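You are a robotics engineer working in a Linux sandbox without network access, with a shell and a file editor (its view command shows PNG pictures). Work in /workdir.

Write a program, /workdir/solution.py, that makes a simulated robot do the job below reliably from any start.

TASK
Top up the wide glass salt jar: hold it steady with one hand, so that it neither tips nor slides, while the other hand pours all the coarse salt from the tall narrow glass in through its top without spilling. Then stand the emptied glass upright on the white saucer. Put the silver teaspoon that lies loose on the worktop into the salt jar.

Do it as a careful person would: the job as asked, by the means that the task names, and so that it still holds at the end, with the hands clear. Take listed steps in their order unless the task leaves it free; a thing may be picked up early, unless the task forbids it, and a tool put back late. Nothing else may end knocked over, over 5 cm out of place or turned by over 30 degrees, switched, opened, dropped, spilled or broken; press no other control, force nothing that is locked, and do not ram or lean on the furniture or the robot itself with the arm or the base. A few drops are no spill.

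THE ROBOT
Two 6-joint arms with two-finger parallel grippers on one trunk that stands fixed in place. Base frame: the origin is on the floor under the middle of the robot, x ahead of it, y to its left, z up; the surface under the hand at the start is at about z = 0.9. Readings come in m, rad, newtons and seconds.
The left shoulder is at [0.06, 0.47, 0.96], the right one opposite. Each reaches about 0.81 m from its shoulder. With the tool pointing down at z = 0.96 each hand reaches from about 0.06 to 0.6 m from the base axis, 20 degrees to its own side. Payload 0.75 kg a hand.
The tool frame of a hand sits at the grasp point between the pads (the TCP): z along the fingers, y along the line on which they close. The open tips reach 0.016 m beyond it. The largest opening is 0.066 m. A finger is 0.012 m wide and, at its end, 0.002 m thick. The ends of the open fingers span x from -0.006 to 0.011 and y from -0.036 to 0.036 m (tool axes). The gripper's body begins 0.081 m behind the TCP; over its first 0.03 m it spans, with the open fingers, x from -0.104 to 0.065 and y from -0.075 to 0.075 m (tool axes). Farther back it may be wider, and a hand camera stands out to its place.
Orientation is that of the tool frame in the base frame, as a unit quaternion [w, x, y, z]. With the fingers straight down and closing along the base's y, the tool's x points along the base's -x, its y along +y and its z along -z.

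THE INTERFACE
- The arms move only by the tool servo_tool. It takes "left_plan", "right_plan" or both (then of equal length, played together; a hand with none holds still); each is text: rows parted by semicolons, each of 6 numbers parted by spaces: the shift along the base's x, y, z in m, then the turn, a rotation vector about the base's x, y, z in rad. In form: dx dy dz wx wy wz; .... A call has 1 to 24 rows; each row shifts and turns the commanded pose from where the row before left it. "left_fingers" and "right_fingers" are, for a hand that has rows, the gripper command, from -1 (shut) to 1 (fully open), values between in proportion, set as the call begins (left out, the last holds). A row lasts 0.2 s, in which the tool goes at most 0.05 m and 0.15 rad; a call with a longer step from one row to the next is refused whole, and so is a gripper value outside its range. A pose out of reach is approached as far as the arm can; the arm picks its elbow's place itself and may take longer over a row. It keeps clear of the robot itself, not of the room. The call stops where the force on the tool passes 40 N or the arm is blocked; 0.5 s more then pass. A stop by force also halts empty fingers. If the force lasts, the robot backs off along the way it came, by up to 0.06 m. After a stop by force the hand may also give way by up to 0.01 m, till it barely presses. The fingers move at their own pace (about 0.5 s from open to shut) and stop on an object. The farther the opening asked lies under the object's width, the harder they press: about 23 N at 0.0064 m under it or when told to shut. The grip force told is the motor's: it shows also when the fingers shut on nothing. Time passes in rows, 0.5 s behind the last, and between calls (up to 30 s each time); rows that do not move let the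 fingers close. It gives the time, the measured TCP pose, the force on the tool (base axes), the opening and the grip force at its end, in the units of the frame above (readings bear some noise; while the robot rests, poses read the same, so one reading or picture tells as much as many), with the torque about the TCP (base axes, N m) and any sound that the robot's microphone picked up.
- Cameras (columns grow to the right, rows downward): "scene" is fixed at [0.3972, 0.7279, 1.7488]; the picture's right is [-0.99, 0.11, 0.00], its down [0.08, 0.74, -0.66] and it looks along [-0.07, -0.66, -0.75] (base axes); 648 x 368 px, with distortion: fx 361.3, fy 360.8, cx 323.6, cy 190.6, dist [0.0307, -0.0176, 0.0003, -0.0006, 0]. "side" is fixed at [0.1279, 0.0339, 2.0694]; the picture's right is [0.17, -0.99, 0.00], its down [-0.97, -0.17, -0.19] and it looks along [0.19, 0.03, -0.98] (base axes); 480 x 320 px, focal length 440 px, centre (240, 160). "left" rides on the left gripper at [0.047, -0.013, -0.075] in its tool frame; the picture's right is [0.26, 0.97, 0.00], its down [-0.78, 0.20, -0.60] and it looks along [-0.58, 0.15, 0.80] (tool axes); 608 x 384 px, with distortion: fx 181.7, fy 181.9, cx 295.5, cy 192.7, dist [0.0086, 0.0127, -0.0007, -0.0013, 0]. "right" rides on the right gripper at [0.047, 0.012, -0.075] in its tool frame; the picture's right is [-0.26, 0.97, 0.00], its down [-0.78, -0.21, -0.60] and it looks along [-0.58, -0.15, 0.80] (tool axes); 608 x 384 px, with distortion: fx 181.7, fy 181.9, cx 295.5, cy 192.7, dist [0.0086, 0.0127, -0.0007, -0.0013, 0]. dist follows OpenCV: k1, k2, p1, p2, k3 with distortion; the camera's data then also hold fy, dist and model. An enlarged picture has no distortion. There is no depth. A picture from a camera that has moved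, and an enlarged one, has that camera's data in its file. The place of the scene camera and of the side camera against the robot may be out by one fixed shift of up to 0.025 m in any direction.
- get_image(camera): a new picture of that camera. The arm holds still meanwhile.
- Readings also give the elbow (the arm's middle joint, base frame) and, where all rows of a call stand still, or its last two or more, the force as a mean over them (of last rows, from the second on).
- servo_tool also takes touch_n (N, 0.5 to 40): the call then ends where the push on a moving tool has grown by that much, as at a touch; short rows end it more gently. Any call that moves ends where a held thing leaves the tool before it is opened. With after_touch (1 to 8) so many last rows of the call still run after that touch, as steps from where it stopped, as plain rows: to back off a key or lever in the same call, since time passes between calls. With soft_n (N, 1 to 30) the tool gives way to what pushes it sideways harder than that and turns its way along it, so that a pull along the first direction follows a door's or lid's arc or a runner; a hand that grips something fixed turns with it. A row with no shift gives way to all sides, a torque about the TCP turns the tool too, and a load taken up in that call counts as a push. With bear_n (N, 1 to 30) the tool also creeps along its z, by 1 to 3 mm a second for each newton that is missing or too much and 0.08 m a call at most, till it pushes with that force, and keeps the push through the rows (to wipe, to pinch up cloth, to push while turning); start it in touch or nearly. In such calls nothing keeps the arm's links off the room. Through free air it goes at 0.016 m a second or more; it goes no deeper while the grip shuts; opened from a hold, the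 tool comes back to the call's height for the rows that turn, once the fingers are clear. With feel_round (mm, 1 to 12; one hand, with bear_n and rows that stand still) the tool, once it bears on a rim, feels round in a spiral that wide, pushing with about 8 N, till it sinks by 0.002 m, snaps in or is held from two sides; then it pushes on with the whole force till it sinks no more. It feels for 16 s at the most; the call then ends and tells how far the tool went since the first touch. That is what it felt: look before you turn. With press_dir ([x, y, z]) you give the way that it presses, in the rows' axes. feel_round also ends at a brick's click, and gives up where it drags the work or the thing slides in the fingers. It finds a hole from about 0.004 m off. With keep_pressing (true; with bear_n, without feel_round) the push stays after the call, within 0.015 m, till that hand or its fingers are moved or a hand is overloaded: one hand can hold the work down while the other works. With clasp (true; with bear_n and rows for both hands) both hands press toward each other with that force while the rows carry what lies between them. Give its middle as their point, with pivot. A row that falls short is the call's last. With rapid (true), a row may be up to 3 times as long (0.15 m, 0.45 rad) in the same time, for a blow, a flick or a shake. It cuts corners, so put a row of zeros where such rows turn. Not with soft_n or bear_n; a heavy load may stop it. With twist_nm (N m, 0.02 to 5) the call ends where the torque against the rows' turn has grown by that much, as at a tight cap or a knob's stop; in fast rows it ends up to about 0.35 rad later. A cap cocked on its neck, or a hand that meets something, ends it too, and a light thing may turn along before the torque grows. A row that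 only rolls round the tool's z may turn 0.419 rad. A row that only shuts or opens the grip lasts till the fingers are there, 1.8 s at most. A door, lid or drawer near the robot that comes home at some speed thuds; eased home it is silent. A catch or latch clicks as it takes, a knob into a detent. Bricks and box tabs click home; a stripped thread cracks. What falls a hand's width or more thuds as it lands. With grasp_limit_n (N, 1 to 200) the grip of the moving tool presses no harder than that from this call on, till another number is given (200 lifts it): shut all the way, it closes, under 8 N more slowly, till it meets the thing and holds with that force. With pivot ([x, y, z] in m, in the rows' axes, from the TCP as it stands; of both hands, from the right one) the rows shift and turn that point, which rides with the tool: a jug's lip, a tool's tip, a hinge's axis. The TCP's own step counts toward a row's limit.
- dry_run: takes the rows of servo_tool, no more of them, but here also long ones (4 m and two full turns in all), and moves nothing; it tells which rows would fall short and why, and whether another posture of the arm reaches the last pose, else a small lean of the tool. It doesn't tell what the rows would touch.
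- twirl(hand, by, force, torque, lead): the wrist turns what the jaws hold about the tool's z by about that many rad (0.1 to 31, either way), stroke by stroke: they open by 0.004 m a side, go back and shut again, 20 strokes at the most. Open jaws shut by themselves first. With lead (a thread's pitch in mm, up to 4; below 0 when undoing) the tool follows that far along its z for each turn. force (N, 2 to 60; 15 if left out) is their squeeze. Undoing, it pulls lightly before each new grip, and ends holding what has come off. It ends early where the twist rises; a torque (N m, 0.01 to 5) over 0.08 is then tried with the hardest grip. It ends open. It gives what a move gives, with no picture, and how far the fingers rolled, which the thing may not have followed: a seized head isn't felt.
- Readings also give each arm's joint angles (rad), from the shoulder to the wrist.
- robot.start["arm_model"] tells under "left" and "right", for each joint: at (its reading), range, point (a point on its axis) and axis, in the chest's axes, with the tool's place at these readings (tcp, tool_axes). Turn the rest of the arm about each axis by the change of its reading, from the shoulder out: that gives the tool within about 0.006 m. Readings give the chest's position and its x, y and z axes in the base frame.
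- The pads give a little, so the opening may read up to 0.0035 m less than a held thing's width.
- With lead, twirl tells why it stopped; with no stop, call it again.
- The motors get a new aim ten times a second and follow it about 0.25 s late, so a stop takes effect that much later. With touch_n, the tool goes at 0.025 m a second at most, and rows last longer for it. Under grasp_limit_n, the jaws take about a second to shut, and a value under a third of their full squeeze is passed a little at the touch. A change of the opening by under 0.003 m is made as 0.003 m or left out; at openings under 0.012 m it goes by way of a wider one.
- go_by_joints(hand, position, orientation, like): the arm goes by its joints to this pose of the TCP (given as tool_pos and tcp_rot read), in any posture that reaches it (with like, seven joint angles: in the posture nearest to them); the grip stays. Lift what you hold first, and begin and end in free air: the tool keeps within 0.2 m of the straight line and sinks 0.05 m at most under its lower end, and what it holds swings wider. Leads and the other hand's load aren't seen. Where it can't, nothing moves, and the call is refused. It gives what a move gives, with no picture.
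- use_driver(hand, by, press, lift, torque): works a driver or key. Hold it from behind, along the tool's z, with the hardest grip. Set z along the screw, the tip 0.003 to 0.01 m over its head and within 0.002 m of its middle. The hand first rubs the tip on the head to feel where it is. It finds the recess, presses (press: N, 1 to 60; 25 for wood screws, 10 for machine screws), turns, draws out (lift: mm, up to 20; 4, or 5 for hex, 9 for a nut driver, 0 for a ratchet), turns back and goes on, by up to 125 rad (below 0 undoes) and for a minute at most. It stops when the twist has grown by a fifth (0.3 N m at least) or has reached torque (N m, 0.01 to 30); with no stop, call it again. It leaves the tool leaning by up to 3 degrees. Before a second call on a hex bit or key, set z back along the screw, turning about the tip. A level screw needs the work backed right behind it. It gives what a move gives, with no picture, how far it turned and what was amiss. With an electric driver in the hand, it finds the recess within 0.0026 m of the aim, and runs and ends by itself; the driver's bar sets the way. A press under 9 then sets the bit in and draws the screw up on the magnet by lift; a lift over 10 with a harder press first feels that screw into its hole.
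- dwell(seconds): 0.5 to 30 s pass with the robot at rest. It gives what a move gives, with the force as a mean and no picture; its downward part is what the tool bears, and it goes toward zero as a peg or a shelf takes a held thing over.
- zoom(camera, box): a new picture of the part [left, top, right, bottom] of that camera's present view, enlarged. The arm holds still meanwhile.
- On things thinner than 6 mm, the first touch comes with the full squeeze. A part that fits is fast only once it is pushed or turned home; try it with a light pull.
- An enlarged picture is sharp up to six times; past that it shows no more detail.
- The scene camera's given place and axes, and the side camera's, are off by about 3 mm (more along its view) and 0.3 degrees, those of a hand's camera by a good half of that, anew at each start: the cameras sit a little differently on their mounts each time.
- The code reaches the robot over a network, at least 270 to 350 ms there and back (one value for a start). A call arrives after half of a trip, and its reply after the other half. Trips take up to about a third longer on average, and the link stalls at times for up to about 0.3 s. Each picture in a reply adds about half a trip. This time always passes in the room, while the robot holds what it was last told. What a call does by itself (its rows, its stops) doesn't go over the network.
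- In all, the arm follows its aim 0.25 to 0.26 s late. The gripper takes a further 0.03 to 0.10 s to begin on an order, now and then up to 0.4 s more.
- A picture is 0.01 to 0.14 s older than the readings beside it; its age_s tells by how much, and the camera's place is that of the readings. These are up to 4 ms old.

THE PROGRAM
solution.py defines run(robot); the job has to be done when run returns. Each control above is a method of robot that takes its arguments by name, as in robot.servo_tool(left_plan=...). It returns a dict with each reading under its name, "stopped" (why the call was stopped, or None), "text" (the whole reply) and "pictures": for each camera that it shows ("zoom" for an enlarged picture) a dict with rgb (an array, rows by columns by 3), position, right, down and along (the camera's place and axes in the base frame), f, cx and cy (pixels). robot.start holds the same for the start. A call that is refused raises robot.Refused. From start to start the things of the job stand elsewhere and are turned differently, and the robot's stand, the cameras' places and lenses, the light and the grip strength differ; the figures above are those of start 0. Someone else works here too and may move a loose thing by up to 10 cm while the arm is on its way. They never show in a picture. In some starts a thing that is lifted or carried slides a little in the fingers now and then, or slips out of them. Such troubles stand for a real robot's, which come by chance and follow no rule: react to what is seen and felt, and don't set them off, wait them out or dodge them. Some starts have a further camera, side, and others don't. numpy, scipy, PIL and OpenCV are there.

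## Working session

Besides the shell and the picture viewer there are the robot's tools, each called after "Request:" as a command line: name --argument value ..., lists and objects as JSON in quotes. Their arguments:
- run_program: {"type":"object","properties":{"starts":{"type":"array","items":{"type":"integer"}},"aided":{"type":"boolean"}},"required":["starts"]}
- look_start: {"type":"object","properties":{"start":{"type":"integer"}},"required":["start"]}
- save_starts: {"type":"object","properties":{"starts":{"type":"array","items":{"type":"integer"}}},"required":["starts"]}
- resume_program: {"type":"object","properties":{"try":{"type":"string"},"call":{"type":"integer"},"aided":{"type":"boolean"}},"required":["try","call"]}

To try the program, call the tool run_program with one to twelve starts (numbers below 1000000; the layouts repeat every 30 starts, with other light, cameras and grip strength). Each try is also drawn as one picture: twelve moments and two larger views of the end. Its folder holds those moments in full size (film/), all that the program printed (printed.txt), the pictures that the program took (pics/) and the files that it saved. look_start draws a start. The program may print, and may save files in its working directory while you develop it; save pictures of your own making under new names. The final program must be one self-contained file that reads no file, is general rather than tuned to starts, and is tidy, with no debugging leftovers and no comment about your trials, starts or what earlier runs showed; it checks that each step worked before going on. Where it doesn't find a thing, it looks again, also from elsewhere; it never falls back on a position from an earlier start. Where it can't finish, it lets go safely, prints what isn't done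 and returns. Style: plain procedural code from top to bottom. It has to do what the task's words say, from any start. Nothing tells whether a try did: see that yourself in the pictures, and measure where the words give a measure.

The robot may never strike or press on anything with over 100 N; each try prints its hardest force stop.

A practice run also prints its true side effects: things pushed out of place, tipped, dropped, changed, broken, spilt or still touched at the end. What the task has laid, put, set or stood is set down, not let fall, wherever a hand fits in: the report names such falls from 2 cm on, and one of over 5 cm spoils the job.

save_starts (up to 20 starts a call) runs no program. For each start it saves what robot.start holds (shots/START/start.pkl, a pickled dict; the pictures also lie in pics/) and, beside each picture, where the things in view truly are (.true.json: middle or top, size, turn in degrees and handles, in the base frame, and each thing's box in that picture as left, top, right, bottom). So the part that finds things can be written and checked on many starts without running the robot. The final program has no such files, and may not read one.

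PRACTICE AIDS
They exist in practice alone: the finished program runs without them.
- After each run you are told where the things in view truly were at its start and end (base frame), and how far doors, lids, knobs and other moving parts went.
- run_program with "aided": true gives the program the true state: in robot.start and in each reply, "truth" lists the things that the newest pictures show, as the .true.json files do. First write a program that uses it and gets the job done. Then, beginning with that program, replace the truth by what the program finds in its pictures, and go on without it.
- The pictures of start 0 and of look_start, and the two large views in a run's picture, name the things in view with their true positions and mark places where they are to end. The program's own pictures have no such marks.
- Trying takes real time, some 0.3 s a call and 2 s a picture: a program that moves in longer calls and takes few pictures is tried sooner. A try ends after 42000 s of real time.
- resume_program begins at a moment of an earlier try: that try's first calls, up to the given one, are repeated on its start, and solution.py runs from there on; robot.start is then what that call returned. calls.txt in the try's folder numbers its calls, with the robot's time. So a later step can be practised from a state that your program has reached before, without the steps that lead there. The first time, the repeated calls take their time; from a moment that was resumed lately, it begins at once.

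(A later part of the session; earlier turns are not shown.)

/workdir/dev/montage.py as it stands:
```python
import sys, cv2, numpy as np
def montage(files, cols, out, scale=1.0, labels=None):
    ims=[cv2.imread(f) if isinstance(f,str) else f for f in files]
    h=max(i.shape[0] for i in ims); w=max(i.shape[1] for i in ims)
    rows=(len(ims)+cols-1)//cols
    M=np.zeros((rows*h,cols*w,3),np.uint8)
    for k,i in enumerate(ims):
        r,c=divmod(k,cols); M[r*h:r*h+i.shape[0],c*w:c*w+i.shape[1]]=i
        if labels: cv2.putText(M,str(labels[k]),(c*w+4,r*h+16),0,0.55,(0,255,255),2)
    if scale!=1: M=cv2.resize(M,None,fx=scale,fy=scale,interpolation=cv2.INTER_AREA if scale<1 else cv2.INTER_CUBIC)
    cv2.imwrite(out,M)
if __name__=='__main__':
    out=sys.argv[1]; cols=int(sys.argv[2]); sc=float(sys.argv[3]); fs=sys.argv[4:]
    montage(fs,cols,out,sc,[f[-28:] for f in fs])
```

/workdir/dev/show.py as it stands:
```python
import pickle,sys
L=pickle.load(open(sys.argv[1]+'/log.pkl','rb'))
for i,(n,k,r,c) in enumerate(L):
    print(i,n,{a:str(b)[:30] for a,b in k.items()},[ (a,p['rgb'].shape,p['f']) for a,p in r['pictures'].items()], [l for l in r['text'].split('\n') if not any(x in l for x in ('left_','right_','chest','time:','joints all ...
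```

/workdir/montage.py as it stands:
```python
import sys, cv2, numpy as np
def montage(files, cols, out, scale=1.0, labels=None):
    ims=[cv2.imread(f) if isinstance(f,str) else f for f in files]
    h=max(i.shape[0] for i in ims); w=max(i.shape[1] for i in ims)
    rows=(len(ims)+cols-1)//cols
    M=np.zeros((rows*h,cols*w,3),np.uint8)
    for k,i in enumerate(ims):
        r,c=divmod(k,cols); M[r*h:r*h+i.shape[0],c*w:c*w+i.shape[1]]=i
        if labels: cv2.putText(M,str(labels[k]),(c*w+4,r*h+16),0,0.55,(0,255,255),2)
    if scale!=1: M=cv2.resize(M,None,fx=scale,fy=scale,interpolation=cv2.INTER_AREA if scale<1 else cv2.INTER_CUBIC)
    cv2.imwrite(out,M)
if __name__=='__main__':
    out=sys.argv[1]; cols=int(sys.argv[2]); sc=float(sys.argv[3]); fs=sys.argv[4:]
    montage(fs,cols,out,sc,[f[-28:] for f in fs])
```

View /workdir/v/m1.png

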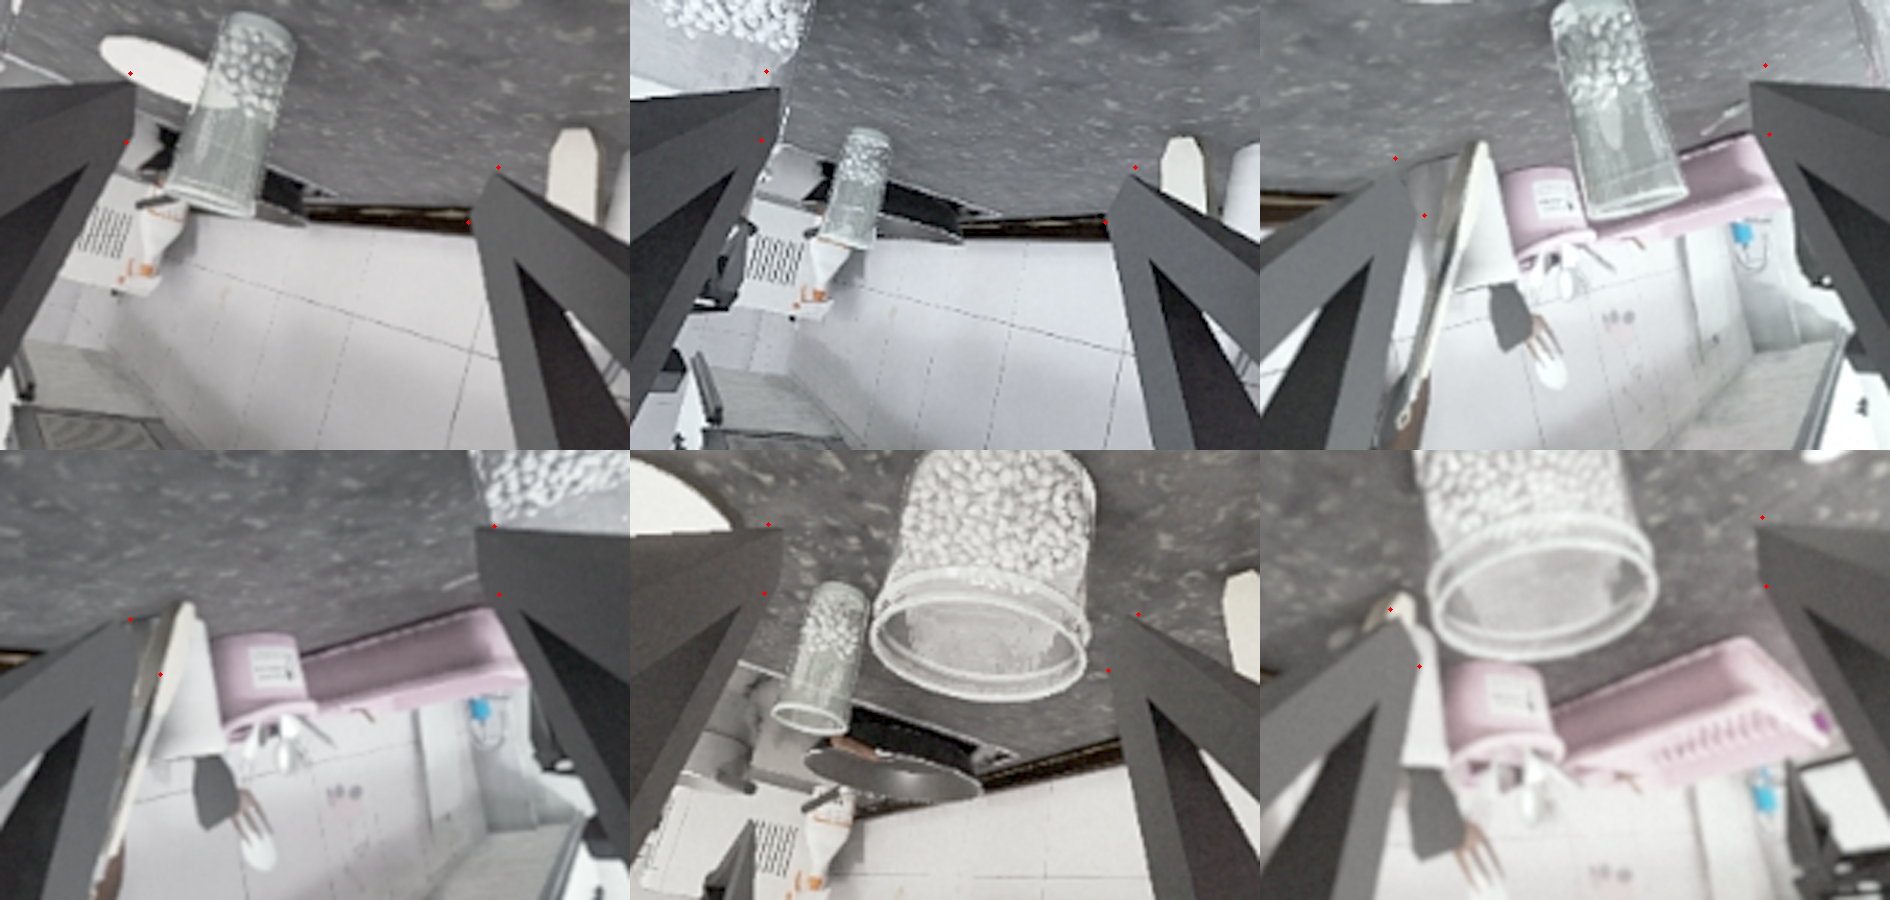

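```bash
cd /workdir && ls . parts dev runs && cat parts/10_head.py parts/20_kin.py parts/30_cam.py parts/40_cal.py
```

```text
.:
dev
dump.py
montage.py
parts
pics
runs
shots
solution.py
start0
v

dev:
exp2.py
exp3.py
exp_common.py
kin.py
mont.py
montage.py
off.py
reg.py
show.py
t1.py
t2.py
t3.py
t4.py
t5.py
t6.py
t7.py

parts:
10_head.py
20_kin.py
30_cam.py
40_cal.py

runs:
003_start0
004_start0
004_start13
005_start6
"""Top up the salt jar, stand the emptied glass on the saucer, put the teaspoon into the jar.

Lengths are in metres and angles in radians, in the robot's base frame.  A pose is a pair
(position, axes).  The dict `world` holds all that the program has found out so far.
"""
import cv2
import numpy as np
from scipy.optimize import least_squares
from scipy.spatial.transform import Rotation

TOP = 0.9                                   # height of the worktop
HANDS = ("left", "right")
UP = np.array([0.0, 0.0, 1.0])
DEG = np.pi / 180


# ---------------------------------------------------------------- arm geometry

def about(axis, angle):
    """Rotation matrices about the coordinate axis 0, 1 or 2."""
    angle = np.asarray(angle, float)
    i, j = (axis + 1) % 3, (axis + 2) % 3
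    turn = np.zeros(angle.shape + (3, 3))
    turn[..., axis, axis] = 1
    turn[..., i, i] = turn[..., j, j] = np.cos(angle)
    turn[..., j, i] = np.sin(angle)
    turn[..., i, j] = -np.sin(angle)
    return turn


def from_rotvec(vector):
    return Rotation.from_rotvec(vector).as_matrix()


def to_rotvec(turn):
    return Rotation.from_matrix(turn).as_rotvec()


def heading_vector(angle):
    return np.stack([np.cos(angle), np.sin(angle), np.zeros_like(angle)], -1)


def tool_axes(heading, pitch, roll=0.0):
    """Axes of a tool that points along `heading`, `pitch` below the level."""
    return about(2, heading) @ about(1, np.pi / 2 + pitch) @ about(2, roll)


def read_arm(start, hand):
    """Link lengths, joint senses and ranges of one arm, from the robot's own model."""
    model = start["arm_model"][hand]
    used = [i for i, (low, high) in enumerate(model["range"]) if high > low]
    point = np.array(model["point"])[used] + start["chest position"]
    tcp = np.array(model["tcp"]) + start["chest position"]
    upper, fore = point[2] - point[1], point[4] - point[2]
    sense = np.ones(6)
    sense[[0, 3, 5]] = np.sign(model["axis"][0][2])
    return {"used": used, "sense": sense, "shoulder": point[1],
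            "upper": np.linalg.norm(upper), "fore": np.linalg.norm(fore),
            "hand": np.linalg.norm(tcp - point[4]),
            "bend": np.arctan2(upper[0], upper[2]) - model["at"][1],
            "range": np.sort(np.array(model["range"])[used] * sense[:, None], axis=1)}


def forward(arm, joints):
    """Elbow, wrist, TCP and tool axes at these joint angles."""
    waist, shoulder, elbow, fore_roll, wrist_bend, roll = np.moveaxis(joints, -1, 0)
    base = about(2, waist)
    elbow_at = arm["shoulder"] + arm["upper"] * (base @ about(1, shoulder + arm["bend"]))[..., 2]
    forearm = base @ about(1, shoulder + elbow)
    wrist_at = elbow_at + arm["fore"] * forearm[..., 2]
    axes = forearm @ about(2, fore_roll) @ about(1, wrist_bend) @ about(2, roll)
    return elbow_at, wrist_at, wrist_at + arm["hand"] * axes[..., 2], axes


def inverse(arm, position, axes):
    """Joint angles (elbow up) for these poses; NaN where one is out of reach."""
    wrist = position - arm["hand"] * axes[..., 2] - arm["shoulder"]
    upper, fore = arm["upper"], arm["fore"]
    span = np.linalg.norm(wrist, axis=-1)
    span = np.where((span < upper + fore) & (span > 0.05), span, np.nan)
    waist = np.arctan2(wrist[..., 1], wrist[..., 0])
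    lean = np.arccos(wrist[..., 2] / span)
    shoulder = lean - np.arccos((upper**2 + span**2 - fore**2) / (2 * upper * span)) - arm["bend"]
    forearm = lean + np.arccos((fore**2 + span**2 - upper**2) / (2 * fore * span))
    rest = np.swapaxes(about(2, waist) @ about(1, forearm), -1, -2) @ axes
    return np.stack([waist, shoulder, forearm - shoulder,
                     np.arctan2(rest[..., 1, 2], rest[..., 0, 2]),
                     np.arccos(np.clip(rest[..., 2, 2], -1, 1)),
                     np.arctan2(rest[..., 2, 1], -rest[..., 2, 0])], -1)


# ---------------------------------------------------------------- cameras

# The calibration is one vector: for each arm its joints' offsets, for each camera the error
# of its mount (shift, turn), and the shift that the fixed cameras have in common.
OFFSETS = {"left": slice(0, 6), "right": slice(6, 12)}
MOUNTS = {"left": slice(12, 18), "right": slice(18, 24), "scene": slice(24, 30), "side": slice(30, 36)}
COMMON_SHIFT = slice(36, 39)
CALIBRATION_SPREAD = np.r_[np.tile([0.01, 0.01, 0.01, 0.035, 0.035, 0.045], 2),
                           np.tile([0.002] * 3 + [0.003] * 3, 2),
                           np.tile([0.004] * 3 + [0.006] * 3, 2), [0.012] * 3]


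def make_shot(world, camera, picture):
    """A picture with its camera's data and the robot's posture at that time."""
    left, _, right = np.linalg.svd(np.array([picture[k] for k in ("right", "down", "along")]).T)
    rgb = np.asarray(picture["rgb"])
    return {"camera": camera, "rgb": rgb, "light": np.log(rgb.mean(-1, dtype=np.float32) + 12),
            "place": np.array(picture["position"], float), "axes": left @ right,
            "focal": np.array([picture["f"], picture.get("fy", picture["f"])]),
            "centre": np.array([picture["cx"], picture["cy"]]) - 0.5,
            "dist": picture.get("dist"),
            "joints": dict(world["joints"]), "opening": dict(world["opening"])}


def camera_pose(world, shot, calibration=None):
    """Where the camera of a shot truly was."""
    calibration = world["calibration"] if calibration is None else calibration
    camera = shot["camera"]
    shift, turn = np.split(calibration[MOUNTS[camera]], 2)
    if camera not in HANDS:
        return shot["place"] + shift + calibration[COMMON_SHIFT], from_rotvec(turn) @ shot["axes"]
    joints = shot["joints"][camera]
    _, _, tcp, axes = forward(world["arm"][camera], np.array([joints, joints + calibration[OFFSETS[camera]]]))
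    return (tcp[1] + axes[1] @ (axes[0].T @ (shot["place"] - tcp[0]) + shift),
            axes[1] @ from_rotvec(turn) @ axes[0].T @ shot["axes"])


def to_pixels(shot, pose, points):
    """Pixels of points; far outside the picture for those behind or beside the camera."""
    local = (points - pose[0]) @ pose[1]
    ahead = np.hypot(local[..., 0], local[..., 1]) < 2.3 * local[..., 2]
    depth = np.where(ahead, local[..., 2], 1.0)
    x, y = local[..., 0] / depth, local[..., 1] / depth
    if shot["dist"] is not None:
        k1, k2, p1, p2, k3 = shot["dist"]
        r2 = x * x + y * y
        scale = 1 + r2 * (k1 + r2 * (k2 + r2 * k3))
        x, y = (x * scale + 2 * p1 * x * y + p2 * (r2 + 2 * x * x),
                y * scale + 2 * p2 * x * y + p1 * (r2 + 2 * y * y))
    pixels = np.stack([x, y], -1) * shot["focal"] + shot["centre"]
    return np.where(ahead[..., None], pixels, -1e4).astype(np.float32)


def sample(image, pixels):
    """The image's values at these pixels; 0 outside it."""
    flat = pixels.reshape(-1, 2)
    rows = np.pad(flat, ((0, -len(flat) % 1024), (0, 0))).reshape(-1, 1024, 2)
    values = cv2.remap(image, rows, None, cv2.INTER_LINEAR)
    return values.reshape((-1,) + image.shape[2:])[:len(flat)].reshape(pixels.shape[:-1] + image.shape[2:])


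def on_level(pose, rays, height=TOP):
    """Where rays, given in the camera's axes, meet a level plane."""
    along = rays @ pose[1].T
    return pose[0] + along * ((height - pose[0][2]) / along[..., 2:])


# ---------------------------------------------------------------- calibration by the worktop's speckle

CELL = 0.00125                              # one cell of a plan view of the worktop
PLAN = np.stack(np.meshgrid(np.arange(0.14, 0.82, CELL), np.arange(-0.62, 0.68, CELL), [TOP],
                            indexing="ij"), -1)[:, :, 0].astype(np.float32)
PATCH = 18                                  # half the side of a matched patch, in cells


def blur_within(image, mask, sigma):
    weight = mask.astype(np.float32)
    return cv2.GaussianBlur(image * weight, (0, 0), sigma) / (cv2.GaussianBlur(weight, (0, 0), sigma) + 1e-4)


def plan_view(world, shot):
    """The bare worktop's speckle in a shot, seen from above, and how coarsely each cell is seen."""
    pose = camera_pose(world, shot)
    pixels = to_pixels(shot, pose, PLAN)
    rays = PLAN - pose[0].astype(np.float32)
    coarse = (rays @ pose[1][:, 2]) * np.linalg.norm(rays, axis=-1) / (shot["focal"][0] * (pose[0][2] - TOP))
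    seen = (sample(open_view(world, shot), pixels) > 0.99) & (coarse < 0.006)
    if not seen.any():
        return np.zeros(seen.shape, np.float32), np.full(seen.shape, np.inf)
    light = sample(shot["light"], pixels)
    middle = seen & (np.abs(PLAN[..., 0] - 0.47) < 0.2) & (np.abs(PLAN[..., 1]) < 0.45)
    level = np.percentile(light[middle if middle.any() else seen], 40)
    smooth = blur_within(light, seen, 1.0)
    speckle = smooth - blur_within(light, seen, 6.0)
    foreign = seen & ((smooth > level + 0.85) | (smooth < level - 0.7) | (np.abs(speckle) > 0.55))
    bare = seen & (cv2.dilate(foreign.astype(np.uint8), np.ones((7, 7), np.uint8)) == 0)
    speckle = np.clip(smooth - blur_within(light, bare, 6.0), -0.2, 0.3) * bare
    return speckle, np.where(bare, coarse, np.inf)


def worktop_map(world, camera):
    """The plan views of a fixed camera's survey shots, joined."""
    speckle, finest = np.zeros(PLAN.shape[:2], np.float32), np.full(PLAN.shape[:2], np.inf)
    for shot in world["survey"][camera]:
        view, coarse = plan_view(world, shot)
        better = coarse < finest
        speckle[better], finest[better] = view[better], coarse[better]
    pose = camera_pose(world, shot)
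    return {"shot": shot, "pose": pose, "speckle": speckle, "bare": np.isfinite(finest)}


def match_patches(view, bare, chart, reach):
    """Worktop points of a plan view, and where the same speckle lies in a map."""
    cover = cv2.blur((bare & chart["bare"]).astype(np.float32), (2 * PATCH + 1,) * 2)
    wide = PATCH + reach
    usable = np.zeros(bare.shape, bool)
    usable[wide:-wide, wide:-wide] = cover[wide:-wide, wide:-wide] > 0.85
    step = max(10, int(np.sqrt(usable.sum() / 120)))
    here, there = [], []
    for i, j in np.argwhere(usable[::step, ::step]) * step:
        fit = cv2.matchTemplate(chart["speckle"][i - wide:i + wide + 1, j - wide:j + wide + 1],
                                view[i - PATCH:i + PATCH + 1, j - PATCH:j + PATCH + 1], cv2.TM_CCOEFF_NORMED)
        _, best, _, (b, a) = cv2.minMaxLoc(fit)
        if best < 0.5 or min(a, b) == 0 or max(a, b) == 2 * reach:
            continue
        sides = np.array([fit[[a - 1, a + 1], b], fit[a, [b - 1, b + 1]]])
        bend = 2 * best - sides.sum(1)
        if bend.min() > 0.02:
            peak = np.array([a, b]) - reach + (sides[:, 1] - sides[:, 0]) / (2 * bend)
            here.append(PLAN[i, j])
            there.append(PLAN[i, j] + np.r_[CELL * peak, 0])
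    here, there = np.array(here).reshape(-1, 3), np.array(there).reshape(-1, 3)
    apart = np.linalg.norm(here[:, None] - here, axis=-1)
    differ = np.linalg.norm((there - here)[:, None] - (there - here), axis=-1)
    agreed = ((apart < 0.1) & (differ < 0.002 + 0.1 * apart)).sum(1) > np.maximum(3, 0.5 * (apart < 0.1).sum(1))
    return here[agreed], there[agreed]


def link_to_maps(world, shot, reach):
    """Tie a shot to the fixed cameras by the speckle that both show; return the number of ties."""
    view, coarse = plan_view(world, shot)
    pose = camera_pose(world, shot)
    shot["ties"] = []
    for camera, chart in world["maps"].items():
        if camera != shot["camera"]:
            here, there = match_patches(view, np.isfinite(coarse), chart, reach)
            if len(here) >= 6:
                shot["ties"].append(((here - pose[0]) @ pose[1], chart["shot"],
                                     (there - chart["pose"][0]) @ chart["pose"][1]))
    return sum(len(tie[0]) for tie in shot["ties"])


def tie_gaps(world, shot, calibration=None):
    """How far apart the two rays of each of a shot's ties meet the worktop."""
    pose = camera_pose(world, shot, calibration)
    return np.concatenate([np.zeros((0, 2))] + [
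        (on_level(pose, rays) - on_level(camera_pose(world, other, calibration), other_rays))[:, :2]
        for rays, other, other_rays in shot["ties"]])


def fit_calibration(world):
    """The calibration under which all ties close best (reweighted Gauss-Newton steps)."""
    count = len(CALIBRATION_SPREAD)
    for tolerance in (0.02, 0.006, 0.002, 0.001):
        now = world["calibration"]
        normal, slope = np.eye(count), now / CALIBRATION_SPREAD
        for shot in world["tied"]:
            gaps = tie_gaps(world, shot)
            weight = 20 / (len(gaps) + 20) / (1 + (gaps**2).sum(1) / tolerance**2) / 0.001**2
            change = np.array([(tie_gaps(world, shot, now + 0.01 * step) - gaps).ravel() / 0.01
                               for step in np.diag(CALIBRATION_SPREAD)])
            normal += (change * np.repeat(weight, 2)) @ change.T
            slope += (change * np.repeat(weight, 2)) @ gaps.ravel()
        world["calibration"] = now - np.linalg.solve(normal, slope) * CALIBRATION_SPREAD


def calibrate(world, shots, reaches):
    """Add shots to the calibration, matching them anew with ever smaller search ranges."""
    world["tied"] += shots
    for reach in reaches:
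        world["maps"] = {camera: worktop_map(world, camera) for camera in world["survey"]}
        for shot in shots:
            link_to_maps(world, shot, reach)
        fit_calibration(world)
```

```bash
cd /workdir && cat dev/off.py dev/exp_common.py dev/t4.py && cat dump.py && python3 dump.py | head -50
```

```text
import pickle, sys, glob, time
src=''.join(open(f).read() for f in sorted(glob.glob('/workdir/parts/*.py')))
exec(compile(src,'parts','exec'))
def load(run):
    L=pickle.load(open(run+'/log.pkl','rb'))
    st=L[0][2]
    world={'arm':{h:read_arm(st,h) for h in HANDS},'joints':{},'opening':{},'calibration':np.zeros(39),'tied':[]}
    shots={}
    for i,e in enumerate(L):
        n,k,r=e[:3]
        if 'time' in r:
            for h in HANDS:
                world['joints'][h]=np.array(r[h+'_joint angles'])[world['arm'][h]['used']]*world['arm'][h]['sense']; world['opening'][h]=r[h+'_opening']
        for c,p in r.get('pictures',{}).items():
            s=make_shot(world,k.get('camera',c),p); s['zoomed']=c=='zoom'; s['truth']={t['name']:t for t in r.get('truth',[])}
            shots[i if i else c]=s
    return L,world,shots
LOG=[]; CMD={}; LAST={}
def call(robot,name,**k):
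    r=getattr(robot,name)(**k)
    LOG.append((name,k,r,{h:(CMD[h][0].copy(),CMD[h][1].copy()) for h in CMD}))
    if 'time' in r: LAST.update(r)
    return r
def goto(robot,goals,step=0.04,turn=0.13,**kw):
    n=1
    D={}
    for h,(p,R) in goals.items():
        dp=np.asarray(p)-CMD[h][0]; dw=Rot.from_matrix(R@CMD[h][1].T).as_rotvec(); D[h]=np.r_[dp,dw]
        n=max(n,int(np.ceil(np.linalg.norm(dp)/step)),int(np.ceil(np.linalg.norm(dw)/turn)))
    for h,(p,R) in goals.items(): CMD[h]=(np.asarray(p,float),R)
    left=n
    while left:
        m=min(left,24); left-=m
        r=call(robot,'servo_tool',**{h+'_plan':';'.join([' '.join('%.6f'%v for v in D[h]/n)]*m) for h in D},**kw)
        if r['stopped']: print('STOP',r['stopped']); break
    for h in goals:
        p,R=pose(r,h)
        print(h,'t',r['time'],'err',np.round((p-CMD[h][0])*1000,1),np.round(np.degrees(Rot.from_matrix(R@CMD[h][1].T).as_rotvec()),1),'q',r[h+'_joint angles'],'F',r[h+'_contact_force'])
    return r
def zoom_at(robot,cam,X,half):
    p=robot.start['pictures'][cam]; u=project(p,X); d=(np.asarray(X)-p['position'])@p['along']; s=half*p['f']/d
    H,W=p['rgb'].shape[:2]
    b=[max(0,u[0]-s),max(0,u[1]-s),min(W,u[0]+s),min(H,u[1]+s)]
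    if b[2]-b[0]<10 or b[3]-b[1]<10: return None
    return call(robot,'zoom',camera=cam,box=[int(round(v)) for v in b])
def begin(robot):
    for h in SH: CMD[h]=pose(robot.start,h)
    LOG.append(('start',{},robot.start,dict(CMD)))
def end(): pickle.dump(LOG,open('log.pkl','wb'))
from off import *
import off
def open_view(world,shot):
    m=np.zeros(shot['light'].shape,np.float32); m[2:-2,2:-2]=1
    if shot['camera'] in HANDS: m[132:]=0
    return m
off.open_view=open_view
L,world,shots=load(sys.argv[1])
fixed=[int(a) for a in sys.argv[2].split(',')]
world['survey']={c:[shots[i] for i in fixed if shots[i]['camera']==c] for c in sys.argv[3].split(',')}
t=time.time()
world['maps']={c:worktop_map(world,c) for c in world['survey']}
print(time.time()-t)
cv2.imwrite('v/map.png',np.vstack([np.clip(128+m['speckle']*400,0,255)*m['bare'] for m in world['maps'].values()]).astype(np.uint8))
hs=[s for i,s in shots.items() if s['camera'] in HANDS and not s['zoomed']]
use=hs[:int(sys.argv[4])]
calibrate(world,use+(world['survey']['scene'] if 'side' in world['survey'] else []),(44,10,4))
print(time.time()-t)
np.set_printoptions(precision=2,suppress=True,linewidth=200)
c=world['calibration']
for h in HANDS: print(h,c[OFFSETS[h]]/DEG)
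for m in MOUNTS: print(m,c[MOUNTS[m]][:3]*1e3,c[MOUNTS[m]][3:]/DEG)
print(c[COMMON_SHIFT]*1e3)
for s in hs+world['survey']['scene']:
    if not any(s is u for u in use): link_to_maps(world,s,10)
    g=tie_gaps(world,s); print(s['camera'],[len(t[0]) for t in s['ties']],'median',np.median(g,0)*1e3 if len(g) else None,'mad',np.median(np.linalg.norm(g,axis=1))*1e3 if len(g) else None)
pickle.dump(c,open(sys.argv[1]+'/cal.pkl','wb'))
import pickle, json, glob, numpy as np, os
for s in sorted(int(x) for x in os.listdir('shots')):
    d=pickle.load(open(f'shots/{s}/start.pkl','rb'))
    T={}
    for f in glob.glob(f'shots/{s}/pics/*.true.json'):
        for t in json.load(open(f))['things']: T[t['name']]=t
    print(s, list(d['pictures']), 'L',d['left_tool_pos'],'R',d['right_tool_pos'], 'chest', d['chest position'], 'scene', d['pictures']['scene']['position'], d['pictures'].get('side',{}).get('position'))
    for n,t in T.items():
        if 'moves' in t: continue
        print('     ',n,t['centre'],t.get('size'),t.get('yaw'),t.get('foot_top_z'))
0 ['scene', 'right', 'left', 'side'] L [0.3005, 0.4703, 1.1584] R [0.3003, -0.4706, 1.1583] chest [0.0001, 0.0, 0.9601] scene [0.3972 0.7279 1.7488] [0.1279 0.0339 2.0694]
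      salt jar [0.339, 0.022, 0.959] [0.126, 0.126, 0.119] -59.0 [0.9, 1.019]
      beer glass [0.536, -0.022, 0.963] [0.062, 0.062, 0.125] -98.0 [0.9, 1.025]
      saucer [0.522, -0.162, 0.907] [0.124, 0.124, 0.014] -23.0 [0.9, 0.914]
      long teaspoon [0.554, 0.359, 0.904] [0.135, 0.028, 0.009] -125.0 [0.9, 0.909]
      saucepan [0.501, -0.752, 0.967] [0.332, 0.166, 0.124] 75.0 [0.905, 1.029]
1 ['scene', 'right', 'left', 'side'] L [0.3002, 0.4695, 1.158] R [0.3003, -0.4698, 1.1584] chest [-0.0002, -0.0001, 0.9599] scene [-0.2355  0.4858  1.7328] [0.3729 0.1574 2.0609]
      salt jar [0.335, 0.172, 0.959] [0.126, 0.126, 0.119] 21.0 [0.9, 1.019]
      beer glass [0.499, -0.251, 0.963] [0.062, 0.062, 0.125] 30.0 [0.9, 1.025]
      saucer [0.298, -0.284, 0.907] [0.124, 0.124, 0.014] 60.0 [0.9, 0.914]
      long teaspoon [0.385, 0.362, 0.904] [0.135, 0.028, 0.009] -63.0 [0.9, 0.909]
      slotted turner [0.635, -0.475, 0.951] [0.33, 0.076, 0.03] -49.0 [0.909, 0.994]
      saucepan [0.451, -0.802, 0.967] [0.332, 0.166, 0.124] 75.0 [0.905, 1.029]
2 ['scene', 'right', 'left', 'side'] L [0.3004, 0.4705, 1.1581] R [0.3003, -0.4702, 1.1584] chest [-0.0001, 0.0, 0.96] scene [-0.2405  0.6788  2.0032] [ 0.3928 -0.1608  2.0434]
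      salt jar [0.517, 0.174, 0.959] [0.126, 0.126, 0.119] 51.0 [0.9, 1.019]
      beer glass [0.602, -0.208, 0.963] [0.062, 0.062, 0.125] -125.0 [0.9, 1.025]
      saucer [0.372, -0.179, 0.907] [0.124, 0.124, 0.014] 149.0 [0.9, 0.914]
      long teaspoon [0.373, 0.292, 0.904] [0.135, 0.028, 0.009] 113.0 [0.9, 0.909]
3 ['scene', 'right', 'left', 'side'] L [0.3003, 0.4698, 1.1583] R [0.3005, -0.4702, 1.1584] chest [0.0, 0.0, 0.9598] scene [-0.1793  0.8923  1.9425] [ 0.3616 -0.2702  2.0321]
      salt jar [0.382, 0.118, 0.959] [0.126, 0.126, 0.119] -2.0 [0.9, 1.019]
      beer glass [0.381, -0.045, 0.963] [0.062, 0.062, 0.125] -117.0 [0.9, 1.025]
      saucer [0.347, -0.324, 0.907] [0.124, 0.124, 0.014] -19.0 [0.9, 0.914]
      long teaspoon [0.397, 0.32, 0.904] [0.135, 0.028, 0.009] 96.0 [0.9, 0.909]
      saucepan [0.451, -0.752, 0.967] [0.332, 0.166, 0.124] 75.0 [0.905, 1.029]
      slotted turner [0.635, -0.425, 0.951] [0.33, 0.076, 0.03] -49.0 [0.909, 0.994]
4 ['scene', 'right', 'left', 'side'] L [0.3004, 0.4704, 1.158] R [0.3004, -0.4704, 1.1583] chest [0.0001, 0.0001, 0.9601] scene [0.4317 0.7659 1.6044] [ 0.4177 -0.1107  2.0381]
      salt jar [0.502, 0.134, 0.959] [0.126, 0.126, 0.119] 162.0 [0.9, 1.019]
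      beer glass [0.421, -0.073, 0.963] [0.062, 0.062, 0.125] 97.0 [0.9, 1.025]
      saucer [0.292, -0.313, 0.907] [0.124, 0.124, 0.014] -78.0 [0.9, 0.914]
      long teaspoon [0.325, 0.274, 0.904] [0.135, 0.028, 0.009] -136.0 [0.9, 0.909]
      slotted turner [0.635, -0.475, 0.951] [0.33, 0.076, 0.03] -49.0 [0.909, 0.994]
      saucepan [0.451, -0.802, 0.967] [0.332, 0.166, 0.124] 75.0 [0.905, 1.029]
5 ['scene', 'right', 'left', 'side'] L [0.3001, 0.4698, 1.1583] R [0.3009, -0.4696, 1.1581] chest [-0.0002, 0.0, 0.9599] scene [-0.1272 -0.5074  1.749 ] [ 0.3183 -0.1972  2.0311]
      salt jar [0.297, -0.048, 0.959] [0.126, 0.126, 0.119] 171.0 [0.9, 1.019]
      beer glass [0.544, -0.068, 0.963] [0.062, 0.062, 0.125] -98.0 [0.9, 1.025]
      saucer [0.414, -0.292, 0.907] [0.124, 0.124, 0.014] 95.0 [0.9, 0.914]
      long teaspoon [0.508, 0.163, 0.904] [0.135, 0.028, 0.009] -20.0 [0.9, 0.909]
      slotted turner [0.635, -0.475, 0.951] [0.33, 0.076, 0.03] -49.0 [0.909, 0.994]
      saucepan [0.451, -0.802, 0.967] [0.332, 0.166, 0.124] 75.0 [0.905, 1.029]
6 ['scene', 'right', 'left', 'side'] L [0.3006, 0.4705, 1.1583] R [0.3006, -0.4702, 1.1581] chest [-0.0001, 0.0001, 0.9601] scene [0.2838 0.6378 1.7839] [ 0.1006 -0.0791  2.0196]
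      salt jar [0.507, -0.005, 0.959] [0.126, 0.126, 0.119] 42.0 [0.9, 1.019]
      beer glass [0.462, -0.197, 0.963] [0.062, 0.062, 0.125] 94.0 [0.9, 1.025]
      saucer [0.304, -0.178, 0.907] [0.124, 0.124, 0.014] -142.0 [0.9, 0.914]
      long teaspoon [0.293, 0.157, 0.904] [0.135, 0.028, 0.009] -17.0 [0.9, 0.909]
      slotted turner [0.635, -0.475, 0.951] [0.33, 0.076, 0.03] -49.0 [0.909, 0.994]
      saucepan [0.451, -0.802, 0.967] [0.332, 0.166, 0.124] 75.0 [0.905, 1.029]
7 ['scene', 'right', 'left', 'side'] L [0.3006, 0.4707, 1.1577] R [0.3006, -0.4699, 1.1584] chest [-0.0001, -0.0001, 0.96] scene [ 0.404  -0.8341  1.6822] [0.4526 0.0621 2.1275]
      salt jar [0.448, 0.017, 0.959] [0.126, 0.126, 0.119] -178.0 [0.9, 1.019]
      beer glass [0.635, -0.185, 0.963] [0.062, 0.062, 0.125] 15.0 [0.9, 1.025]
      saucer [0.436, -0.414, 0.907] [0.124, 0.124, 0.014] -151.0 [0.9, 0.914]Traceback (most recent call last):
  File "/workdir/dump.py", line 7, in <module>
    print(s, list(d['pictures']), 'L',d['left_tool_pos'],'R',d['right_tool_pos'], 'chest', d['chest position'], 'scene', d['pictures']['scene']['position'], d['pictures'].get('side',{}).get('position'))
    ~~~~~^^^^^^^^^^^^^^^^^^^^^^^^^^^^^^^^^^^^^^^^^^^^^^^^^^^^^^^^^^^^^^^^^^^^^^^^^^^^^^^^^^^^^^^^^^^^^^^^^^^^^^^^^^^^^^^^^^^^^^^^^^^^^^^^^^^^^^^^^^^^^^^^^^^^^^^^^^^^^^^^^^^^^^^^^^^^^^^^^^^^^^^^^^^^^^^^^
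BrokenPipeError: [Errno 32] Broken pipe
```

View /workdir/start0/pics/000_scene.png

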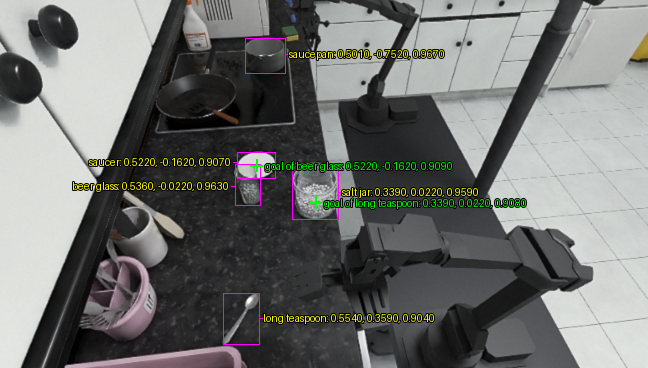

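View /workdir/start0/pics/000_side.png

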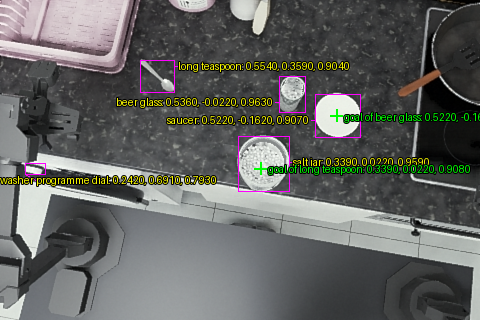

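```bash
cd /workdir && python3 dev/show.py runs/005_start6 | cut -c1-200; cat dev/exp3.py; cat dev/mont.py
```

```text
0 start {} [('scene', (368, 648, 3), 496.4), ('right', (384, 608, 3), 181.7), ('left', (384, 608, 3), 181.7), ('side', (320, 480, 3), 382.5)] 
1 zoom {'camera': 'side', 'box': '[269, 91, 400, 223]'} [('zoom', (320, 480, 3), 927.3)] 
2 zoom {'camera': 'side', 'box': '[173, 73, 303, 203]'} [('zoom', (320, 480, 3), 941.6)] 
3 zoom {'camera': 'side', 'box': '[79, 56, 208, 185]'} [('zoom', (320, 480, 3), 948.9)] 
4 zoom {'camera': 'scene', 'box': '[193, 87, 347, 241]'} [('zoom', (372, 648, 3), 1198.4)] 
5 zoom {'camera': 'scene', 'box': '[163, 166, 346, 349]'} [('zoom', (372, 648, 3), 1010.4)] 
6 zoom {'camera': 'scene', 'box': '[117, 284, 344, 368]'} [('zoom', (372, 648, 3), 1425.4)] 
7 servo_tool {'left_plan': '0.019900 -0.028417 -0.003050 -', 'right_plan': '0.019900 0.028367 -0.003017 0.'} [] []
8 get_image {'camera': 'left'} [('left', (384, 608, 3), 181.7)] 
9 get_image {'camera': 'right'} [('right', (384, 608, 3), 181.7)] 
10 servo_tool {'left_plan': '-0.002500 -0.016250 0.000000 -', 'right_plan': '-0.002500 0.016250 0.000000 0.'} [] []
11 get_image {'camera': 'left'} [('left', (384, 608, 3), 181.7)] 
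12 get_image {'camera': 'right'} [('right', (384, 608, 3), 181.7)] 
13 servo_tool {'left_plan': '0.000000 0.002500 0.000000 -0.', 'right_plan': '0.000000 -0.002500 0.000000 0.'} [] []
14 get_image {'camera': 'left'} [('left', (384, 608, 3), 181.7)] 
15 get_image {'camera': 'right'} [('right', (384, 608, 3), 181.7)] 
16 servo_tool {'left_plan': '-0.006667 0.018000 0.001333 0.', 'right_plan': '-0.002667 0.006667 0.001333 0.'} [] []
17 servo_tool {'right_plan': '0.000000 0.000000 0.000000 0.0', 'right_fingers': '0.5'} [] []
18 dwell {'seconds': '0.5'} [] 
19 get_image {'camera': 'right'} [('right', (384, 608, 3), 181.7)] 
20 servo_tool {'right_plan': '0.000000 0.000000 0.000000 0.0', 'right_fingers': '0'} [] []
21 dwell {'seconds': '0.5'} [] 
22 get_image {'camera': 'right'} [('right', (384, 608, 3), 181.7)] 
23 servo_tool {'right_plan': '0.000000 0.000000 0.000000 0.0', 'right_fingers': '-0.5'} [] []
24 dwell {'seconds': '0.5'} [] 
25 get_image {'camera': 'right'} [('right', (384, 608, 3), 181.7)] 
26 servo_tool {'right_plan': '0.000000 0.000000 0.000000 0.0', 'right_fingers': '-1'} [] []
27 dwell {'seconds': '0.5'} [] 
28 get_image {'camera': 'right'} [('right', (384, 608, 3), 181.7)] 
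29 servo_tool {'right_plan': '0.000000 0.000000 0.000000 0.0', 'right_fingers': '1'} [] []
30 dwell {'seconds': '0.5'} [] 
31 get_image {'camera': 'right'} [('right', (384, 608, 3), 181.7)] 
32 servo_tool {'right_plan': '-0.010000 0.030000 0.000000 0.', 'right_fingers': '1'} [] []
33 dwell {'seconds': '0.5'} [] 
34 zoom {'camera': 'side', 'box': '[173, 111, 290, 228]'} [('zoom', (320, 480, 3), 1046.2)] 
35 zoom {'camera': 'scene', 'box': '[255, 93, 403, 241]'} [('zoom', (372, 648, 3), 1246.8)] 
36 zoom {'camera': 'side', 'box': '[170, 131, 235, 196]'} [('zoom', (320, 480, 3), 1883.1)] 
37 servo_tool {'right_plan': '0.000000 0.000000 0.000000 0.0', 'right_fingers': '-1'} [] []
38 dwell {'seconds': '0.5'} [] 
39 zoom {'camera': 'side', 'box': '[173, 111, 290, 228]'} [('zoom', (320, 480, 3), 1046.2)] 
40 zoom {'camera': 'scene', 'box': '[255, 93, 403, 241]'} [('zoom', (372, 648, 3), 1246.8)] 
41 zoom {'camera': 'side', 'box': '[170, 131, 235, 196]'} [('zoom', (320, 480, 3), 1883.1)] 
42 servo_tool {'right_plan': '0.000000 0.000000 0.000000 0.0', 'right_fingers': '1'} [] []
43 dwell {'seconds': '0.5'} [] 
44 zoom {'camera': 'side', 'box': '[173, 111, 290, 228]'} [('zoom', (320, 480, 3), 1046.2)] 
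45 zoom {'camera': 'scene', 'box': '[255, 93, 403, 241]'} [('zoom', (372, 648, 3), 1246.8)] 
46 zoom {'camera': 'side', 'box': '[170, 131, 235, 196]'} [('zoom', (320, 480, 3), 1883.1)] 
47 servo_tool {'right_plan': '0.000000 0.000000 0.000000 0.1', 'right_fingers': '1'} [] []
48 dwell {'seconds': '0.5'} [] 
49 zoom {'camera': 'side', 'box': '[172, 118, 282, 228]'} [('zoom', (320, 480, 3), 1112.7)] 
50 zoom {'camera': 'scene', 'box': '[257, 119, 400, 263]'} [('zoom', (372, 648, 3), 1281.6)] 
51 zoom {'camera': 'side', 'box': '[169, 133, 233, 197]'} [('zoom', (320, 480, 3), 1912.5)] 
52 servo_tool {'right_plan': '0.003000 -0.021000 -0.004000 -', 'right_fingers': '1'} [] []
53 dwell {'seconds': '0.5'} [] 
54 zoom {'camera': 'side', 'box': '[256, 110, 376, 230]'} [('zoom', (320, 480, 3), 1020.0)] 
55 zoom {'camera': 'scene', 'box': '[251, 29, 383, 161]'} [('zoom', (372, 648, 3), 1401.9)] 
56 zoom {'camera': 'side', 'box': '[258, 138, 321, 202]'} [('zoom', (320, 480, 3), 1912.5)] 
57 servo_tool {'right_plan': '0.000000 0.000000 0.000000 -0.', 'right_fingers': '1'} [] []
58 dwell {'seconds': '0.5'} [] 
59 zoom {'camera': 'side', 'box': '[222, 97, 346, 222]'} [('zoom', (320, 480, 3), 979.2)] 
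60 zoom {'camera': 'scene', 'box': '[244, 32, 386, 175]'} [('zoom', (372, 648, 3), 1294.1)] 
61 zoom {'camera': 'side', 'box': '[249, 135, 313, 199]'} [('zoom', (320, 480, 3), 1912.5)] 
def run(robot):
    begin(robot)
    for cam in ('side','scene'):
        for y in (-0.3,0,0.3): zoom_at(robot,cam,[0.46,y,0.9],0.2)
    for p,az,pi,ro in [([0.42,0.3,1.14],-20,85,0),([0.40,0.17,1.14],-70,55,0),([0.40,0.2,1.14],-30,70,-50)]:
        goto(robot,{'left':(p,toolR(az,pi,ro)),'right':([p[0],-p[1],p[2]],toolR(-az,pi,-ro))})
        for h in SH: call(robot,'get_image',camera=h)
    goto(robot,{'left':([0.3,0.47,1.16],toolR(0,90,0)),'right':([0.36,-0.1,1.16],toolR(90,40,0))})
    for fing in (0.5,0,-0.5,-1,1):
        goto(robot,{'right':CMD['right']},right_fingers=fing); call(robot,'dwell',seconds=0.5)
        call(robot,'get_image',camera='right')
    for pi,ro,f in ((0,0,1),(0,0,-1),(0,90,1),(-30,90,1),(40,90,1),(90,90,1)):
        goto(robot,{'right':([0.30,0.08,1.16] if pi<=0 else [0.33,-0.13,1.12],toolR(90,pi,ro))},right_fingers=f); call(robot,'dwell',seconds=0.5)
        for cam in ('side','scene'):
            zoom_at(robot,cam,CMD['right'][0]-CMD['right'][1][:,2]*0.1,0.135)
        zoom_at(robot,'side',CMD['right'][0]-CMD['right'][1][:,2]*0.03,0.075)
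    end()
import pickle,sys,cv2,numpy as np
sys.path.insert(0,'/workdir')
from montage import montage
L=pickle.load(open(sys.argv[1]+'/log.pkl','rb'))
cols=int(sys.argv[2]); gam=float(sys.argv[3]); idx=[int(a) for a in sys.argv[4:]]
ims=[]
for i in idx:
    p=list(L[i][2]['pictures'].values())[0]
    ims.append(np.ascontiguousarray((255*(p['rgb'][...,::-1]/255.)**gam).astype(np.uint8)))
montage(ims,cols,'/workdir/v/m1.png',1,idx)
```

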